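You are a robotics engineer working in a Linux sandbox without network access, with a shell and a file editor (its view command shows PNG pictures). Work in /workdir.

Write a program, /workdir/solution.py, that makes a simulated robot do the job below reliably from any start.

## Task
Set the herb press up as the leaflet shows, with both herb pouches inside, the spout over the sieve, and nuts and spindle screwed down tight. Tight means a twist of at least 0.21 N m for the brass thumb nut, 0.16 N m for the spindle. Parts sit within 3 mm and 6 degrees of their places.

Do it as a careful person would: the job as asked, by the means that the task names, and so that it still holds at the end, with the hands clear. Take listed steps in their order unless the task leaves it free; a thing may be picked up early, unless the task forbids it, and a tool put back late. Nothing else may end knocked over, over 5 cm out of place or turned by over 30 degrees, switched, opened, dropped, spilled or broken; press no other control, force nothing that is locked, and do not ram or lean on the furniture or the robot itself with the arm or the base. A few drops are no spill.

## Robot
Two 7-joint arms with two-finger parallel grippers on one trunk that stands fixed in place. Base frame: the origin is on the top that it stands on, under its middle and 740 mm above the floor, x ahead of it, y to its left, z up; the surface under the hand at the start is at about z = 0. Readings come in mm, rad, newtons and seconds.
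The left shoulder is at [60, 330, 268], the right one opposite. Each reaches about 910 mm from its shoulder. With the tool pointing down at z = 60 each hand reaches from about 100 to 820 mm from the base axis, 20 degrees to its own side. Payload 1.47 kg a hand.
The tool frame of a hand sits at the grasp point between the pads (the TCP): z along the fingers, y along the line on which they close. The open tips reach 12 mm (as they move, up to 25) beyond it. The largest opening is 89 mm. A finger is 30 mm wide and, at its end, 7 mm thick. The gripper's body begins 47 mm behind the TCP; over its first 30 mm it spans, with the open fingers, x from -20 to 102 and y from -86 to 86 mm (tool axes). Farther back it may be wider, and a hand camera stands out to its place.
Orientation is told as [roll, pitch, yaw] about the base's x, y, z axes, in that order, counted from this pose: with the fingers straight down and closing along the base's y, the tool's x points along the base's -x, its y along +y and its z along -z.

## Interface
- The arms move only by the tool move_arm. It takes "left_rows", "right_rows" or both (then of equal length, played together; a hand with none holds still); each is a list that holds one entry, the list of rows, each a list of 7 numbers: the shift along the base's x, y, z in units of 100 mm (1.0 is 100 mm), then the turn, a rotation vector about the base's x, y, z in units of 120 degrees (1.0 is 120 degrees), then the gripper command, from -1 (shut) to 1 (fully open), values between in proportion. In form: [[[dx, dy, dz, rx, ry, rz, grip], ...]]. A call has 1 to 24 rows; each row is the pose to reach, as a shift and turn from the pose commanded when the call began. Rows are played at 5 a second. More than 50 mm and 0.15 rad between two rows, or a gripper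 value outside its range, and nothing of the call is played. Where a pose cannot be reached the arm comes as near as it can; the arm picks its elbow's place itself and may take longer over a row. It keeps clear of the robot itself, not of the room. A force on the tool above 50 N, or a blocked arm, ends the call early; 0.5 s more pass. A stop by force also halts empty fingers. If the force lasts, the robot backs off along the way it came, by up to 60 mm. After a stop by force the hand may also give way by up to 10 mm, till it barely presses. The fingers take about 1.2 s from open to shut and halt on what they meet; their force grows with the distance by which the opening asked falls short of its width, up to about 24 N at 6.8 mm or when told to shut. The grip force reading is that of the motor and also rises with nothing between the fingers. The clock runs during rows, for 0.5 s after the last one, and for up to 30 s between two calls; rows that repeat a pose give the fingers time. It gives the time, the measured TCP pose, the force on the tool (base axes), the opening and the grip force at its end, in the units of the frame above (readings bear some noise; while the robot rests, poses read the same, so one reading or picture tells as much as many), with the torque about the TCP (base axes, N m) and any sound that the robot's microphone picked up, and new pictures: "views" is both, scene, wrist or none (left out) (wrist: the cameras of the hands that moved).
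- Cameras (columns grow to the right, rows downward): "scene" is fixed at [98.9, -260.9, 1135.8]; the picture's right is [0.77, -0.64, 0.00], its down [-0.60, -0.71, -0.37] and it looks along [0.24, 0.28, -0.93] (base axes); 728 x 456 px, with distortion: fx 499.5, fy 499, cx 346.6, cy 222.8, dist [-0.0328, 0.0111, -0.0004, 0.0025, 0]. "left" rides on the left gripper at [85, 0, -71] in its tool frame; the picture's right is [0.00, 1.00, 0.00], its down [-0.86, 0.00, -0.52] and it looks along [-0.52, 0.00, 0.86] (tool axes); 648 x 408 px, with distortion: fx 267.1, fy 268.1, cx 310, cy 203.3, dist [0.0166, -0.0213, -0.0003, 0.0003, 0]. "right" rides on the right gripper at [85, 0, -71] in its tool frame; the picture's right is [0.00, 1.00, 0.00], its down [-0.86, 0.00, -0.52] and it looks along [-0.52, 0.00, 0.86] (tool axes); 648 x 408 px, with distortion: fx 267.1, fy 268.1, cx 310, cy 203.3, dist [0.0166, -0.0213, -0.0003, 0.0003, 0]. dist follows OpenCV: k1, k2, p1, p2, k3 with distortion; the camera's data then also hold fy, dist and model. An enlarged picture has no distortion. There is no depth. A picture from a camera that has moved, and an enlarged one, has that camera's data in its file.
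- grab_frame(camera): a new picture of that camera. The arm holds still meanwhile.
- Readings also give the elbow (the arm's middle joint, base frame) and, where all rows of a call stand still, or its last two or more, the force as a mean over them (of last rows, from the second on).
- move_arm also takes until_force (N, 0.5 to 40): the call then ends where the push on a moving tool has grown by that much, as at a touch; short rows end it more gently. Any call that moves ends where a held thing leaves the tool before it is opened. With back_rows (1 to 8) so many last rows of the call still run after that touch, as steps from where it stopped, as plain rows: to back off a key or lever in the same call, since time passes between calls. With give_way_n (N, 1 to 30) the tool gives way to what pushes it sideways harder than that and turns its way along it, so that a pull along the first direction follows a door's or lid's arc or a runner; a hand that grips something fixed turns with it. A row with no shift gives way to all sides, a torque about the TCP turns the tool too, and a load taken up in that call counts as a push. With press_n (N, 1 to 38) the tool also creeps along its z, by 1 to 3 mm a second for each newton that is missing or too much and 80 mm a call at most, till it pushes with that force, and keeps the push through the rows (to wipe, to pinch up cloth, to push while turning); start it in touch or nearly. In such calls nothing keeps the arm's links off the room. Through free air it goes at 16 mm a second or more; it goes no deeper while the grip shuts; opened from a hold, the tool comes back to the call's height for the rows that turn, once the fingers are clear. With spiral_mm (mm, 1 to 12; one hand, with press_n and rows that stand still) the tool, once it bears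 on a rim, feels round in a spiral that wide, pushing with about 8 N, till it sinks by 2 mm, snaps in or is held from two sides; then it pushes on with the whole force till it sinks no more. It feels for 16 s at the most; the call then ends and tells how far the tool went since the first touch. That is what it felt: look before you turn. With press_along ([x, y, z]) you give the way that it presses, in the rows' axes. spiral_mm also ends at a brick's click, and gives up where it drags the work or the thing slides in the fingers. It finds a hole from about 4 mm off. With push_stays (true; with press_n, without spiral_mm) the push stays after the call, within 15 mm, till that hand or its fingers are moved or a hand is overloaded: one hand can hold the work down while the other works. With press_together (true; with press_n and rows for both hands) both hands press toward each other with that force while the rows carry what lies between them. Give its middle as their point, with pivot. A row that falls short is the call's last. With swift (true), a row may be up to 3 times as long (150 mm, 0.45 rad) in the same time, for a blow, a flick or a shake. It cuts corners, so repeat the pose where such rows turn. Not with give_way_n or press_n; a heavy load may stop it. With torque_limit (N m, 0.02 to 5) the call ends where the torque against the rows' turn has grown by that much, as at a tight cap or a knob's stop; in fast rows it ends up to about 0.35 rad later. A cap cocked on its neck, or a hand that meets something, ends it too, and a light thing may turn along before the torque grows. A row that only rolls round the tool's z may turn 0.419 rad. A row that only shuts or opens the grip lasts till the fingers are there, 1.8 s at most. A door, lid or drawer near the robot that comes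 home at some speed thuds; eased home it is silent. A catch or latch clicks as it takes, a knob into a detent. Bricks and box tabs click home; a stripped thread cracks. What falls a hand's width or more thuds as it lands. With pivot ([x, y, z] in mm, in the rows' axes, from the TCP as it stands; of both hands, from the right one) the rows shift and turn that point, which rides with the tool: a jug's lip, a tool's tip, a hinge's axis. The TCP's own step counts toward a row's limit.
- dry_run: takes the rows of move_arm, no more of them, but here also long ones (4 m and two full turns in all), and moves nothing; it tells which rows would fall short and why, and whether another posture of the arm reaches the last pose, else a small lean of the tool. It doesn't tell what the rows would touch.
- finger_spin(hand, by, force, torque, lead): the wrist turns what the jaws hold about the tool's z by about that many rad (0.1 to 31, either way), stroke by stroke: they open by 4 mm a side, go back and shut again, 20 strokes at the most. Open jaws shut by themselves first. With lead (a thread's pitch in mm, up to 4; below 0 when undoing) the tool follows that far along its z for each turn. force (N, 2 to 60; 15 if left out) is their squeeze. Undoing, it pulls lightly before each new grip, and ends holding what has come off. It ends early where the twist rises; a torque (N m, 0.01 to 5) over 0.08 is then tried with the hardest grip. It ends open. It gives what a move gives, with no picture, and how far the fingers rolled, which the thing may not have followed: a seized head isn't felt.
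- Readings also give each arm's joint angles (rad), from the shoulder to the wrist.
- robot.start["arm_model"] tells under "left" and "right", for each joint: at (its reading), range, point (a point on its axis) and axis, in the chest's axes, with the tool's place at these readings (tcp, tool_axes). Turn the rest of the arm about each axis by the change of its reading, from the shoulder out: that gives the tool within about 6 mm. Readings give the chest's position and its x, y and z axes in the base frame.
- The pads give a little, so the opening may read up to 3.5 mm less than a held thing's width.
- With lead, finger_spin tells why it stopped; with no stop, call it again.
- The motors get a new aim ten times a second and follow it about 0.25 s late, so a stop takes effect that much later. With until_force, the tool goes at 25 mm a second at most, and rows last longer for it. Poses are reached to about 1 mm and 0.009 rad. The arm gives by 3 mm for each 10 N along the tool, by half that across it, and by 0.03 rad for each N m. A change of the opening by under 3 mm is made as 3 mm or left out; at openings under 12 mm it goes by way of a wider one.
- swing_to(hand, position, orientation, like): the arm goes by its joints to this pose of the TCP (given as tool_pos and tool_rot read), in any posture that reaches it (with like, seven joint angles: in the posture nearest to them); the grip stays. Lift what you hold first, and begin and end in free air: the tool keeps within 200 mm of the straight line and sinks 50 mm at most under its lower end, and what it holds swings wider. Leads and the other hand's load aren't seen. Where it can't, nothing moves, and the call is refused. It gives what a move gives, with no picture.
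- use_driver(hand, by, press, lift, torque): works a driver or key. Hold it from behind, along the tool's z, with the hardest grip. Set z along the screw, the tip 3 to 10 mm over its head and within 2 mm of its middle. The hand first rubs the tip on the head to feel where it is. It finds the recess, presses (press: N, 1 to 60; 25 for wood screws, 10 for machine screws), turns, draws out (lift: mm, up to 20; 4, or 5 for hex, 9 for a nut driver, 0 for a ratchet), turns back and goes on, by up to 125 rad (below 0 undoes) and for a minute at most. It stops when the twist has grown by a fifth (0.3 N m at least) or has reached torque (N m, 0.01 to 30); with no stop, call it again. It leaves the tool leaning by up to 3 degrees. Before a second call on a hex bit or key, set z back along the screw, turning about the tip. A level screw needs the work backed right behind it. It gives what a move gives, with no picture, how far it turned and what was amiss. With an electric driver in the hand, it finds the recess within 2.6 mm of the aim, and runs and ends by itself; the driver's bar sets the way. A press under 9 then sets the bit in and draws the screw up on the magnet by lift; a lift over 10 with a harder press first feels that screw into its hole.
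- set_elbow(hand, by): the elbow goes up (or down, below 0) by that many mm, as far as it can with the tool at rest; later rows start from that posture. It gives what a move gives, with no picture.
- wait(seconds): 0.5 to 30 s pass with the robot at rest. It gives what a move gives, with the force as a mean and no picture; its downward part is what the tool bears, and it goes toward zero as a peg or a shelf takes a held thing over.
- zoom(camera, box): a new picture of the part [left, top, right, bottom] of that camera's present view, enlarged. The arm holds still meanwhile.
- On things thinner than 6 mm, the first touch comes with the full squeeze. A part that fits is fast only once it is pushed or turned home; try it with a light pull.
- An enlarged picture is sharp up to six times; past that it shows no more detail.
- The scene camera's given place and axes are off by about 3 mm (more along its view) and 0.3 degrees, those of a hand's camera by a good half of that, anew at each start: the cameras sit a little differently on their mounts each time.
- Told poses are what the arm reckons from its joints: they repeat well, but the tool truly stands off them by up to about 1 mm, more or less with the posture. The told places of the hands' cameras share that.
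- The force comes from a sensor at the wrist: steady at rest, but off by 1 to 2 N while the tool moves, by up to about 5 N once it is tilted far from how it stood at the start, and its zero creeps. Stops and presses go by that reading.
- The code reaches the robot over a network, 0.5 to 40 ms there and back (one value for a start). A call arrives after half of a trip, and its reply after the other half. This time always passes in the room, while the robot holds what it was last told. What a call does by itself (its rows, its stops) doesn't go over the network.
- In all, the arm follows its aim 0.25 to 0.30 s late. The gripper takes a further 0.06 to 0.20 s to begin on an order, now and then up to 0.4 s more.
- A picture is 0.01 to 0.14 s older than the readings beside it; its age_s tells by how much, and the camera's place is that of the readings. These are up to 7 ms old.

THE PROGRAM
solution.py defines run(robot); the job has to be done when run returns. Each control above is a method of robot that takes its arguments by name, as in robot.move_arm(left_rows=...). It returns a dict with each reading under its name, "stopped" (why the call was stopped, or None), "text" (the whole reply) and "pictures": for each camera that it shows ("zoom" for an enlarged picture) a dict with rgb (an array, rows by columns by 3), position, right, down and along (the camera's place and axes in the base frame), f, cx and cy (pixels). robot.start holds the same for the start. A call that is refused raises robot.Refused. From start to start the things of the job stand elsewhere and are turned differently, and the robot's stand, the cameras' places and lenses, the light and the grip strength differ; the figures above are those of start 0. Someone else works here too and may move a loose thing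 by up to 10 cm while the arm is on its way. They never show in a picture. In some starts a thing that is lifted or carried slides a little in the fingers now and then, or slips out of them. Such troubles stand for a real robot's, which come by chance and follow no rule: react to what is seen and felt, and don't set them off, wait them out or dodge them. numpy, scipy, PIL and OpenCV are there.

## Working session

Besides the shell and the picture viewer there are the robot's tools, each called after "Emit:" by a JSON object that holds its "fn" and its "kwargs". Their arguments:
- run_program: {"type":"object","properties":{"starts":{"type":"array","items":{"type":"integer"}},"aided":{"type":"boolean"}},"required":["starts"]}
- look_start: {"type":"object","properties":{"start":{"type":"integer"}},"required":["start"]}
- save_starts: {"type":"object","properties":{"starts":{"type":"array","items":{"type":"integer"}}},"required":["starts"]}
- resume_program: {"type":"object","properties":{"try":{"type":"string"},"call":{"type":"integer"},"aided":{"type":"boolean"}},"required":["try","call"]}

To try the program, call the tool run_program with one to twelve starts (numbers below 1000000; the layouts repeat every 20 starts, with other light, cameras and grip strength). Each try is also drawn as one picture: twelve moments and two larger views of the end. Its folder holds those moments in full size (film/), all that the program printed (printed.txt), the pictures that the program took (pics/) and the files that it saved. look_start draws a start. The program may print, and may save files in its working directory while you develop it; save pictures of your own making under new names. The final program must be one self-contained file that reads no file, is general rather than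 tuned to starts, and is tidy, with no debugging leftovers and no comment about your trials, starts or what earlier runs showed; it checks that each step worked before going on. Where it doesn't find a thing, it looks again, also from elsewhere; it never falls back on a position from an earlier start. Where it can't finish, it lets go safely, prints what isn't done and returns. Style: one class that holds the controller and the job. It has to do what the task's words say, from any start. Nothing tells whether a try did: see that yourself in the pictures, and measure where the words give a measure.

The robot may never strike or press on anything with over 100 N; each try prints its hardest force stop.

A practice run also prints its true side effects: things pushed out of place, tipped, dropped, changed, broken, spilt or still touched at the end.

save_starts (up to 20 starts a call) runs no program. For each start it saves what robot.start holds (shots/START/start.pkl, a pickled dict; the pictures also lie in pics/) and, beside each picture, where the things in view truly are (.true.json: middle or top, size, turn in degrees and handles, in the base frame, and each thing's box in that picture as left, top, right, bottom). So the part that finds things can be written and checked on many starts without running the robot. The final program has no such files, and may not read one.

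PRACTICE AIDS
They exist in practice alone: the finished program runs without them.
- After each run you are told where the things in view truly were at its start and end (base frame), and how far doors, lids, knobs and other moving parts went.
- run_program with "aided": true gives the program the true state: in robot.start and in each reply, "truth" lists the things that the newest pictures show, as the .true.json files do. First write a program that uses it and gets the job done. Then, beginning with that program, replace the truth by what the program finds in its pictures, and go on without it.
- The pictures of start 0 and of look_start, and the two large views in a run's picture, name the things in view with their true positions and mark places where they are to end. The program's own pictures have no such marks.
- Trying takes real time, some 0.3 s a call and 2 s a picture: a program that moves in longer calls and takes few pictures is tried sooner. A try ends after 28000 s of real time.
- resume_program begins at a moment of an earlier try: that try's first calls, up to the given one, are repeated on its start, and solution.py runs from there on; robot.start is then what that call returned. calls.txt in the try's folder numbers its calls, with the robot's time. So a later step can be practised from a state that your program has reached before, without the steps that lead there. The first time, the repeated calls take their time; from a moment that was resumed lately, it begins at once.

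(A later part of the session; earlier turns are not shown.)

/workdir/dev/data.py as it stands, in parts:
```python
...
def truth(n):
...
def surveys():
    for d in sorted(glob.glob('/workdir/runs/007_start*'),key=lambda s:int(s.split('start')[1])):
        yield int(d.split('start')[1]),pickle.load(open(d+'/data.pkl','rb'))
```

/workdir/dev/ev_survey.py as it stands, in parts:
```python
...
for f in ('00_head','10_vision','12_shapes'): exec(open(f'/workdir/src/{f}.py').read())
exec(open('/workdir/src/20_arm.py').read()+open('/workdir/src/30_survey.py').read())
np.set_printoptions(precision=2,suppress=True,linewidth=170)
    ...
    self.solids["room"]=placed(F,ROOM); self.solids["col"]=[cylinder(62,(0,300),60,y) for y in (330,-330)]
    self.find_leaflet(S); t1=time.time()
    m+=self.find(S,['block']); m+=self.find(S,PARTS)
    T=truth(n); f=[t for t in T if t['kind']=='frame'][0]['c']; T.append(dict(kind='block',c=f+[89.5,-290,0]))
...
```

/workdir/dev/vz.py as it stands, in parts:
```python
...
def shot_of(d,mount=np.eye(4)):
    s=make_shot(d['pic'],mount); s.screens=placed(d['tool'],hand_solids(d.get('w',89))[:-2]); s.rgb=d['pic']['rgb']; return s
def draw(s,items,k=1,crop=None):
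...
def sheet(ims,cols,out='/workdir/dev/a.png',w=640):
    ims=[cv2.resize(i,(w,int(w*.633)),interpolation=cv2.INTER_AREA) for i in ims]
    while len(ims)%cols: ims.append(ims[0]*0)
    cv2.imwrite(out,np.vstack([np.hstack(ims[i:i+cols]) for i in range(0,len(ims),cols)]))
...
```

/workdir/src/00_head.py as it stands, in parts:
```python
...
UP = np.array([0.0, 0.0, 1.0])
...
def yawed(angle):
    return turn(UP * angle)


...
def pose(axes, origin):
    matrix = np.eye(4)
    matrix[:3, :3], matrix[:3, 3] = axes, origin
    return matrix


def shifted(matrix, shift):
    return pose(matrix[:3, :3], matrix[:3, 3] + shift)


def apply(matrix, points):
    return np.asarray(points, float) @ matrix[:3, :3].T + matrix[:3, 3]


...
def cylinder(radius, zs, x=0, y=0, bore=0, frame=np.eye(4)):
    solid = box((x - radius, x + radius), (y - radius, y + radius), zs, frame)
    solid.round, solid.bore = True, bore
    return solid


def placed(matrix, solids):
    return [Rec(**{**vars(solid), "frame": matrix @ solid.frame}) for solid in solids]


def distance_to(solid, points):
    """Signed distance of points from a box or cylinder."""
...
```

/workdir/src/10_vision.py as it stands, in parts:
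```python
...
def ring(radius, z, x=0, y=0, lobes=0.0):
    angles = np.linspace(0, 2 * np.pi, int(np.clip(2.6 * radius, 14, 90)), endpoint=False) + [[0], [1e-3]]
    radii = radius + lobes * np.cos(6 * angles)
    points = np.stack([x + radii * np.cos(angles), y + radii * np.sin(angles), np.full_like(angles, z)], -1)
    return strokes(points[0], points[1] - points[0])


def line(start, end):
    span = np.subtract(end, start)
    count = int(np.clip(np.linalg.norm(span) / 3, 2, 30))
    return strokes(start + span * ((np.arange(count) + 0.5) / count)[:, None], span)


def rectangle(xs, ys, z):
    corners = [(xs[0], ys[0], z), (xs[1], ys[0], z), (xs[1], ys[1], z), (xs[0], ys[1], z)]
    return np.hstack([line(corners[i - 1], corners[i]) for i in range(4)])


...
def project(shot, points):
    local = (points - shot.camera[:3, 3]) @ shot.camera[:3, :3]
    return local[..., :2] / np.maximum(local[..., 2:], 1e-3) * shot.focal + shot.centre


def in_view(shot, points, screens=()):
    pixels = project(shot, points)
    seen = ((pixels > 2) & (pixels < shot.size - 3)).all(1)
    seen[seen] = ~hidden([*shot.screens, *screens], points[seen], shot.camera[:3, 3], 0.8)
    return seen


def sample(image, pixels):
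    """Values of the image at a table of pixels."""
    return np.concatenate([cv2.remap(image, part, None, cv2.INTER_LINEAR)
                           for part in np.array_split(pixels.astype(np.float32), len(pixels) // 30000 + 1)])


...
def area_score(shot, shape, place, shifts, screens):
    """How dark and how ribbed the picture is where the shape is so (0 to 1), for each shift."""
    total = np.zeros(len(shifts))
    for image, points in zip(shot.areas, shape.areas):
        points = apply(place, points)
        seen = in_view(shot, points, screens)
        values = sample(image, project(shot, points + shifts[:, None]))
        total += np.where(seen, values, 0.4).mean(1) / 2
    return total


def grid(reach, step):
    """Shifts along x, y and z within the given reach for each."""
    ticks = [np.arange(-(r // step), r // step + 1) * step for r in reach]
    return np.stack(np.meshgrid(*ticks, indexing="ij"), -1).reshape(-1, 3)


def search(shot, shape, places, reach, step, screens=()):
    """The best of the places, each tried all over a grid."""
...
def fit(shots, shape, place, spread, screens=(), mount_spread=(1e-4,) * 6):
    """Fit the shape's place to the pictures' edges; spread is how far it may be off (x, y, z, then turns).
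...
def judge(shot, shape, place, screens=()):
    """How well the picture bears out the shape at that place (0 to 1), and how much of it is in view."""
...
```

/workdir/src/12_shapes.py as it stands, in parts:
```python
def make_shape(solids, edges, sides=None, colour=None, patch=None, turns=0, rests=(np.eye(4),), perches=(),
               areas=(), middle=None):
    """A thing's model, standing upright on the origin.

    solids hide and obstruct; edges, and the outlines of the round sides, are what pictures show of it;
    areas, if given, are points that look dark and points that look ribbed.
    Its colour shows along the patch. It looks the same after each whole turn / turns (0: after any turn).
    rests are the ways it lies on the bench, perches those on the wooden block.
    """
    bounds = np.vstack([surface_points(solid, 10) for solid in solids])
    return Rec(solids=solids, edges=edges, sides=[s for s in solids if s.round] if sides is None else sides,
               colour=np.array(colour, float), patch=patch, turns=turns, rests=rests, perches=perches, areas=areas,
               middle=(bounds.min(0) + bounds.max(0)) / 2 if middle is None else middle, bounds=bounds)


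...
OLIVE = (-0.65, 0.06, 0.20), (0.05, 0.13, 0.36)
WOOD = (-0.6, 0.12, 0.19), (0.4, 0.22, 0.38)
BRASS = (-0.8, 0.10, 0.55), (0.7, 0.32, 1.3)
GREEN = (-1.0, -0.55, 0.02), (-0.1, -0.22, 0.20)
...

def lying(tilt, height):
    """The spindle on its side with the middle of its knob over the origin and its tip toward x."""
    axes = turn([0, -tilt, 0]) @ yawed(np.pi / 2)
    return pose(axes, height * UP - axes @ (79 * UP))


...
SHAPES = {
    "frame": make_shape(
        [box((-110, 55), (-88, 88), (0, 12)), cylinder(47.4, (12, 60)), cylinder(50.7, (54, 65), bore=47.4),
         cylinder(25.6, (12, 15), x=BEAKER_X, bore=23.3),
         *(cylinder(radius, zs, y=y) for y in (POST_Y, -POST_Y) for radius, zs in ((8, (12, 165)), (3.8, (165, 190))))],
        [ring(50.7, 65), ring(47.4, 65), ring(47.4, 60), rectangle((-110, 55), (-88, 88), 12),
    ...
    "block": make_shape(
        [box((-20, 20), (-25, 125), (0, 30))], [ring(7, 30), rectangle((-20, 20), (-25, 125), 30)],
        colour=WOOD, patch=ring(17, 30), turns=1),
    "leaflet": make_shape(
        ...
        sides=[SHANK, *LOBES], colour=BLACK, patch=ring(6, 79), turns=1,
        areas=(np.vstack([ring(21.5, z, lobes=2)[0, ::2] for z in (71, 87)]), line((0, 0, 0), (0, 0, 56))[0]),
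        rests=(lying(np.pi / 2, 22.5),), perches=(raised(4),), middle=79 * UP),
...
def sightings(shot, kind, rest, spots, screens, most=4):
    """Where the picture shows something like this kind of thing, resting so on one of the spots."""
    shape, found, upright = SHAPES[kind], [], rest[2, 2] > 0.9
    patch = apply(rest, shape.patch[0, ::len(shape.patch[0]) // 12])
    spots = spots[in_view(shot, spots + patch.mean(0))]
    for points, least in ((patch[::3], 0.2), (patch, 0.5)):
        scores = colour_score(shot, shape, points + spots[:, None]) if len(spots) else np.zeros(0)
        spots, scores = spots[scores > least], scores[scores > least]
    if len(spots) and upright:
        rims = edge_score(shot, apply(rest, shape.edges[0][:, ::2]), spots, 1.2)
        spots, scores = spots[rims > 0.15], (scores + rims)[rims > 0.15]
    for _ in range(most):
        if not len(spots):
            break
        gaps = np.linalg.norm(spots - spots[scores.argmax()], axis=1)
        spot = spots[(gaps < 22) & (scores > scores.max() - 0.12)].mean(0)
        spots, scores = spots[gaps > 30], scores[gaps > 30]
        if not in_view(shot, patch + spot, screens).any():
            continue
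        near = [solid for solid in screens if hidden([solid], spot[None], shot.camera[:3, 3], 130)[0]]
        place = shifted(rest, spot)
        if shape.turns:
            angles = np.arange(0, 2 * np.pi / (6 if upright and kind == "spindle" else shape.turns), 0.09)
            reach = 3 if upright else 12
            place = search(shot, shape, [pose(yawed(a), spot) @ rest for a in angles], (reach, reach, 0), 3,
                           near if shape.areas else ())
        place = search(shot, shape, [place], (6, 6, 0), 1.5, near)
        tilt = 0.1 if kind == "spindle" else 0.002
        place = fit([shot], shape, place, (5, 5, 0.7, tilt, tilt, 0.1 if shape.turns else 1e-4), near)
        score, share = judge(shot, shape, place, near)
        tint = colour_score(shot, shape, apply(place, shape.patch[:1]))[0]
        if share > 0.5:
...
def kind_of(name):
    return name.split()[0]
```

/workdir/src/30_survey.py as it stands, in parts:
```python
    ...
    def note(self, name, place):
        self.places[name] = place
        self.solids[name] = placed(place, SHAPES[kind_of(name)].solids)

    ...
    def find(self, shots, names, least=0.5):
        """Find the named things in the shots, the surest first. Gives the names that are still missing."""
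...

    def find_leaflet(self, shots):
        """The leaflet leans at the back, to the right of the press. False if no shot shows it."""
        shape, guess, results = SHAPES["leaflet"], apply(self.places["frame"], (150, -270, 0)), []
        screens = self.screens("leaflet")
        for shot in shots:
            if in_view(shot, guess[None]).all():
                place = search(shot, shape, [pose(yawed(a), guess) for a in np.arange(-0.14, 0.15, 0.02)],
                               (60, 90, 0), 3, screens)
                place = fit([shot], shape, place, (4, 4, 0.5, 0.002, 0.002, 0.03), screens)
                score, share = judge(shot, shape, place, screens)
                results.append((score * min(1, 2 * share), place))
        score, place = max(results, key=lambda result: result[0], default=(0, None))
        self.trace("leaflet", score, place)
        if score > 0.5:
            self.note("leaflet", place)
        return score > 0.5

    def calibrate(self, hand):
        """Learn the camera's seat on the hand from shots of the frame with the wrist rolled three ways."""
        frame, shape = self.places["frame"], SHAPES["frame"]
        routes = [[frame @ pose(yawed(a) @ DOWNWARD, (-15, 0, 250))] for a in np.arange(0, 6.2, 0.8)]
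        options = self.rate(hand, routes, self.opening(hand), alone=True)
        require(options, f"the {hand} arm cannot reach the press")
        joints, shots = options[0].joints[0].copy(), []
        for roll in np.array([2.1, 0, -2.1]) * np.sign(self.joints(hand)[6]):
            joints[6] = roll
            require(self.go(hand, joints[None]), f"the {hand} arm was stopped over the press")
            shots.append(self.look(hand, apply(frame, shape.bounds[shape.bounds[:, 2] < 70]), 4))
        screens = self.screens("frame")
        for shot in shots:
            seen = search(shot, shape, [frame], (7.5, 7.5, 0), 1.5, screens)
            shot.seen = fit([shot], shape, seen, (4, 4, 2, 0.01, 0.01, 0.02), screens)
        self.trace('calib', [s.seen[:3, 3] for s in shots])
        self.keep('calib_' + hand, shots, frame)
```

```bash
cd /workdir; python - <<'EOF'
s=open('/workdir/src/30_survey.py').read()
i=s.index("    def find_leaflet"); j=s.index("    def calibrate")
s=s[:i]+'''    def find_fixture(self, shots, kind):
        """Find the leaflet or the block, which stand to the right of the press. False if no shot shows it."""
        shape, screens, results = SHAPES[kind], self.screens(kind), []
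        guess = apply(self.places["frame"], FIXTURES[kind].near)
        for shot in shots:
            if in_view(shot, guess[None]).all():
                place = search(shot, shape, [pose(yawed(a), guess) for a in np.arange(-0.14, 0.15, 0.02)],
                               FIXTURES[kind].reach, 3, screens)
                place = fit([shot], shape, place, (4, 4, 0.5, 0.002, 0.002, 0.03), screens)
                score, share = judge(shot, shape, place, screens)
                results.append((score * min(1, 2 * share), place))
        score, place = max(results, key=lambda result: result[0], default=(0, None))
        if score > 0.5:
            self.trace("found", kind, place[:3, 3], round(score, 2))
            self.note(kind, place)
        return score > 0.5

'''+s[j:]
open('/workdir/src/30_survey.py','w').write(s)
s=open('/workdir/src/12_shapes.py').read()
s=s.replace('''

def lying(''','''
FIXTURES = {"leaflet": Rec(near=(150, -270, 0), reach=(60, 90, 0)), "block": Rec(near=(90, -290, 0), reach=(45, 45, 0))}


def lying(''',1)
s=s.replace('''rectangle((-20, 20), (-25, 125), 30)],
        colour=WOOD, patch=ring(17, 30), turns=1),''','''rectangle((-20, 20), (-25, 125), 30)]),''')
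s=s.replace("WOOD = (-0.6, 0.12, 0.19), (0.4, 0.22, 0.38)\n","")
open('/workdir/src/12_shapes.py','w').write(s)
s=open('/workdir/dev/ev_survey.py').read()
s=s.replace("self.find_leaflet(S); t1","self.find_fixture(S,'leaflet'); self.find_fixture(S,'block'); t1").replace("m+=self.find(S,['block']); ","")
s+='''    if len(sys.argv)>2:
        exec(open('/workdir/dev/vz.py').read())
        for s,d in zip(S,D): s.rgb=d['pic']['rgb']
        sheet([draw(s,[(SHAPES[kind_of(k)],P) for k,P in self.places.items()]) for s in S[:4]],2,w=900)
'''
open('/workdir/dev/ev_survey.py','w').write(s)
EOF
export OMP_NUM_THREADS=1 OPENBLAS_NUM_THREADS=1; (python dev/ev_survey.py 3 & python dev/ev_survey.py 12 draw; wait) 2>&1
```

```text
3 missing [] 2 22 fram 0.64/4 leaf 0.93/3 bloc 0.73/2 cros 0.91/2 beak 0.89/1 spin 0.86/1 pouc 0.84/2 pouc 0.84/3 nut  0.82/2 siev 0.81/2 nut  0.81/2 plun 0.80/2 disc 0.79/1 slee 0.77/2 pan 0.75/2
12 missing [] 2 24 fram 0.77/2 leaf 0.90/1 bloc 0.56/2 cros 0.93/2 plun 0.91/2 pouc 0.89/3 disc 0.88/2 pouc 0.85/3 beak 0.84/3 nut  0.83/1 nut  0.79/1 siev 0.76/3 pan 0.74/2 slee 0.72/2 spin 0.55/76!!
```

View /workdir/dev/a.png

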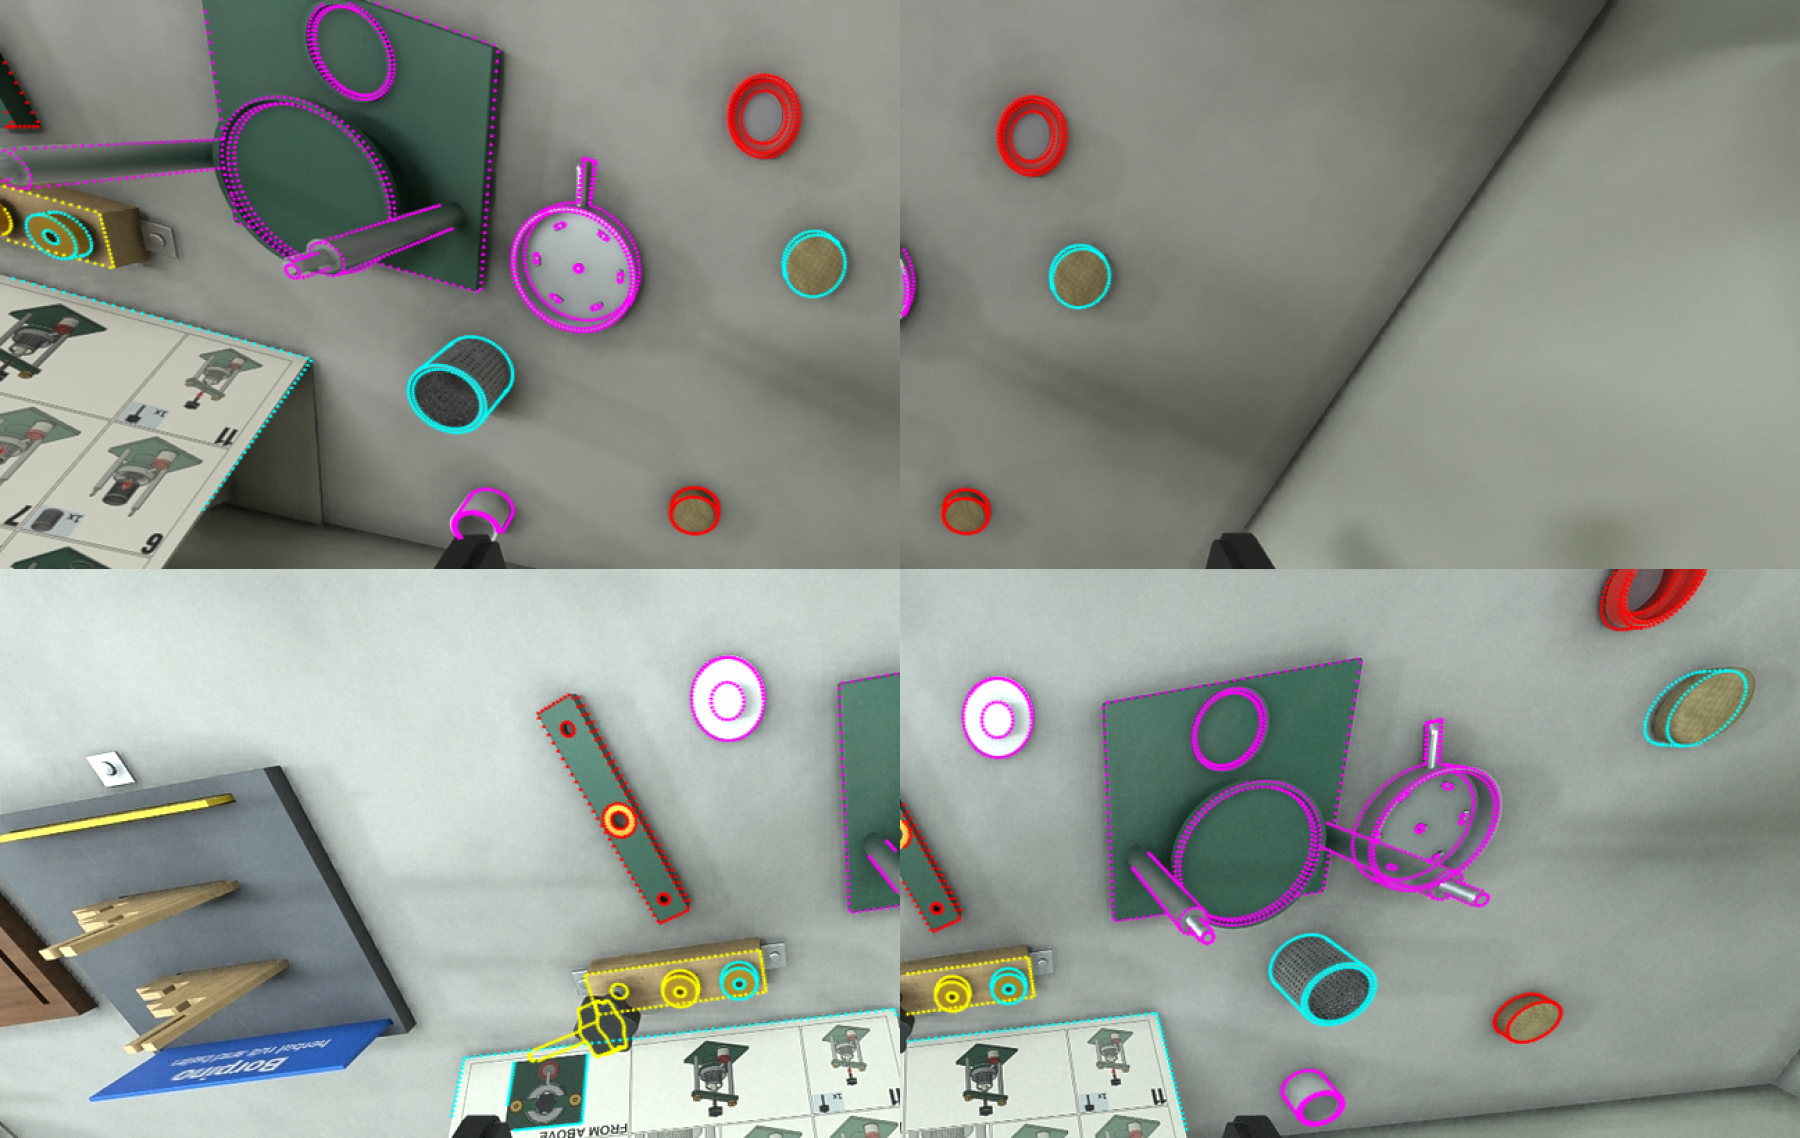

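```bash
cd /workdir; cat > dev/an2.py <<'EOF'
exec(open('/workdir/dev/vz.py').read())
D=dict(surveys())[12]; T=truth(12); print([t['raw'] for t in T if t['kind']=='spindle'])
f=[t for t in T if t['kind']=='frame'][0]['c']; B=pose(np.eye(3),[f[0]+89.5,f[1]-290,0]); print(B[:3,3])
s=shot_of(D[2]); scr=placed(B,SHAPES['block'].solids); sh=SHAPES['spindle']
bench=grid((380,720,0),3)+[380,40,0]; spots=bench[distance_to(scr[0],bench)<1]
R=sightings(s,'spindle',sh.perches[0],spots,scr)
for r in R: print(r.place[:3,3],r.place[:3,2],r.score,judge(s,sh,r.place,scr),area_score(s,sh,r.place,np.zeros((1,3)),scr))
sheet([draw(s,[(sh,r.place,scr)],4,True) for r in R]+[draw(s,[(sh,shifted(B,4*UP),scr)],4,True)],2)
EOF
python dev/an2.py
```

```text
[{'name': 'spindle', 'centre': [486.0, -350.0, 48.0], 'size': [52.0, 45.0, 88.0], 'yaw': 90.0, 'tilt': 0, 'foot_top_z': [4.0, 92.0], 'box': [139, 166, 191, 211]}]
[ 486. -350.    0.]
```

View /workdir/dev/a.png

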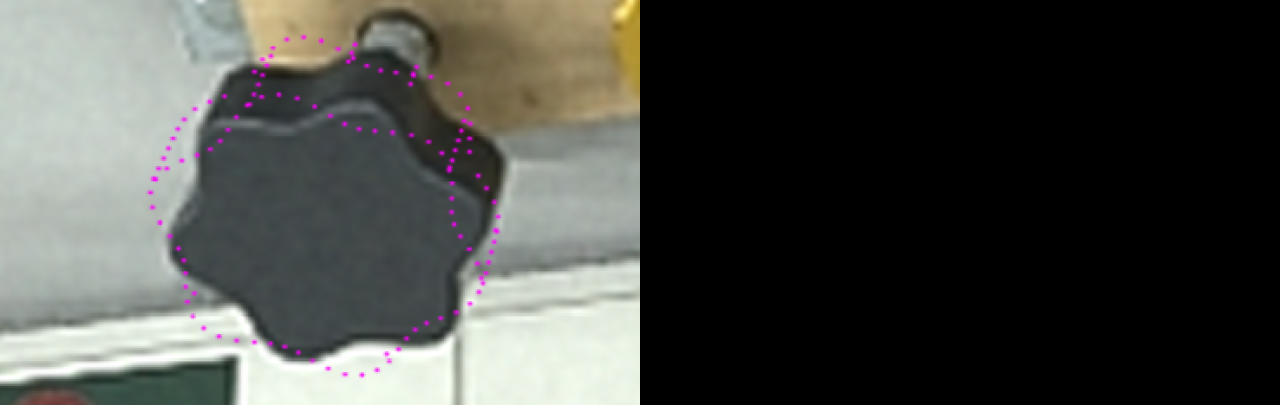

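```bash
cd /workdir; python - <<'EOF'
s=open('/workdir/src/12_shapes.py').read()
s=s.replace("    if len(spots) and upright:\n","    if len(spots) and kind != \"spindle\":\n")
s=s.replace("reach = 3 if upright else 12","reach = 12 if kind == \"spindle\" else 3")
open('/workdir/src/12_shapes.py','w').write(s)
s=open('/workdir/src/10_vision.py').read()
s=s.replace('''        points = apply(place, points)
        seen = in_view(shot, points, screens)
        values = sample(image, project(shot, points + shifts[:, None]))
        total += np.where(seen, values, 0.4).mean(1) / 2
''','''        points = apply(place, points)
        seen = in_view(shot, points, [*screens, *placed(place, covers)])
        values = sample(image, project(shot, points + shifts[:, None]))
        total += np.where(seen, values, 0.5).mean(1) / 2
''').replace("for image, points in zip(shot.areas, shape.areas):","for image, (points, covers) in zip(shot.areas, shape.areas):")
open('/workdir/src/10_vision.py','w').write(s)
s=open('/workdir/src/12_shapes.py').read()
s=s.replace('''areas=(np.vstack([ring(21.5, z, lobes=2)[0, ::2] for z in (71, 87)]), line((0, 0, 0), (0, 0, 56))[0]),''',
'''areas=((np.vstack([ring(21.5, z, lobes=2)[0, ::2] for z in (71, 87)]), []),
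               (line((0, 0, 0), (0, 0, 56))[0], [cylinder(23, (70, 88))])),''')
s=s.replace("areas, if given, are points that look dark and points that look ribbed.","areas, if given, are points that look dark and points that look ribbed, each with what may cover them.")
open('/workdir/src/12_shapes.py','w').write(s)
EOF
python dev/an2.py; export OMP_NUM_THREADS=1 OPENBLAS_NUM_THREADS=1; (python dev/ev_survey.py 0,1,2,3,4,6 & python dev/ev_survey.py 8,9,11,12,16,17; wait) 2>&1 | sed -E 's/(beak|cros|disc|plun|pouc|nut |siev|slee|pan|fram|leaf) [0-9.]+\/[0-9]+ ?//g'
```

```text
[{'name': 'spindle', 'centre': [486.0, -350.0, 48.0], 'size': [52.0, 45.0, 88.0], 'yaw': 90.0, 'tilt': 0, 'foot_top_z': [4.0, 92.0], 'box': [139, 166, 191, 211]}]
[ 486. -350.    0.]
[ 481.06 -345.06    4.09] [ 0.05 -0.04  1.  ] 0.7601844440596845 (0.8056831247726726, np.float64(0.8482758620689655)) [0.72]
[ 481.09 -345.13    4.09] [ 0.05 -0.04  1.  ] 0.7630886464458972 (0.8105777534604922, np.float64(0.8482758620689655)) [0.72]
[ 480.08 -348.06    4.08] [ 0.06 -0.    1.  ] 0.7516986782282395 (0.797256173878436, np.float64(0.8571428571428571)) [0.71]
8 missing [] 2 24 bloc 0.85/3 spin 0.87/1 
0 missing [] 2 24 bloc 0.81/0 spin 0.85/2 
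9 missing [] 1 22 bloc 0.89/4 spin 0.70/1
1 missing [] 2 23 bloc 0.85/1 spin 0.75/0 
11 missing [] 1 25 bloc 0.88/2 spin 0.75/4
2 missing [] 2 26 bloc 0.82/2 spin 0.81/5 
3 missing [] 2 23 bloc 0.73/2 spin 0.86/1 
12 missing [] 2 25 bloc 0.56/2 spin 0.76/4 
4 missing [] 2 21 bloc 0.82/2 !! spin 0.71/4 
16 missing [] 2 25 bloc 0.84/2 spin 0.75/3 
6 missing [] 2 24 bloc 0.79/2 spin 0.69/6
17 missing [] 2 22 bloc 0.86/3 spin 0.77/2 
```

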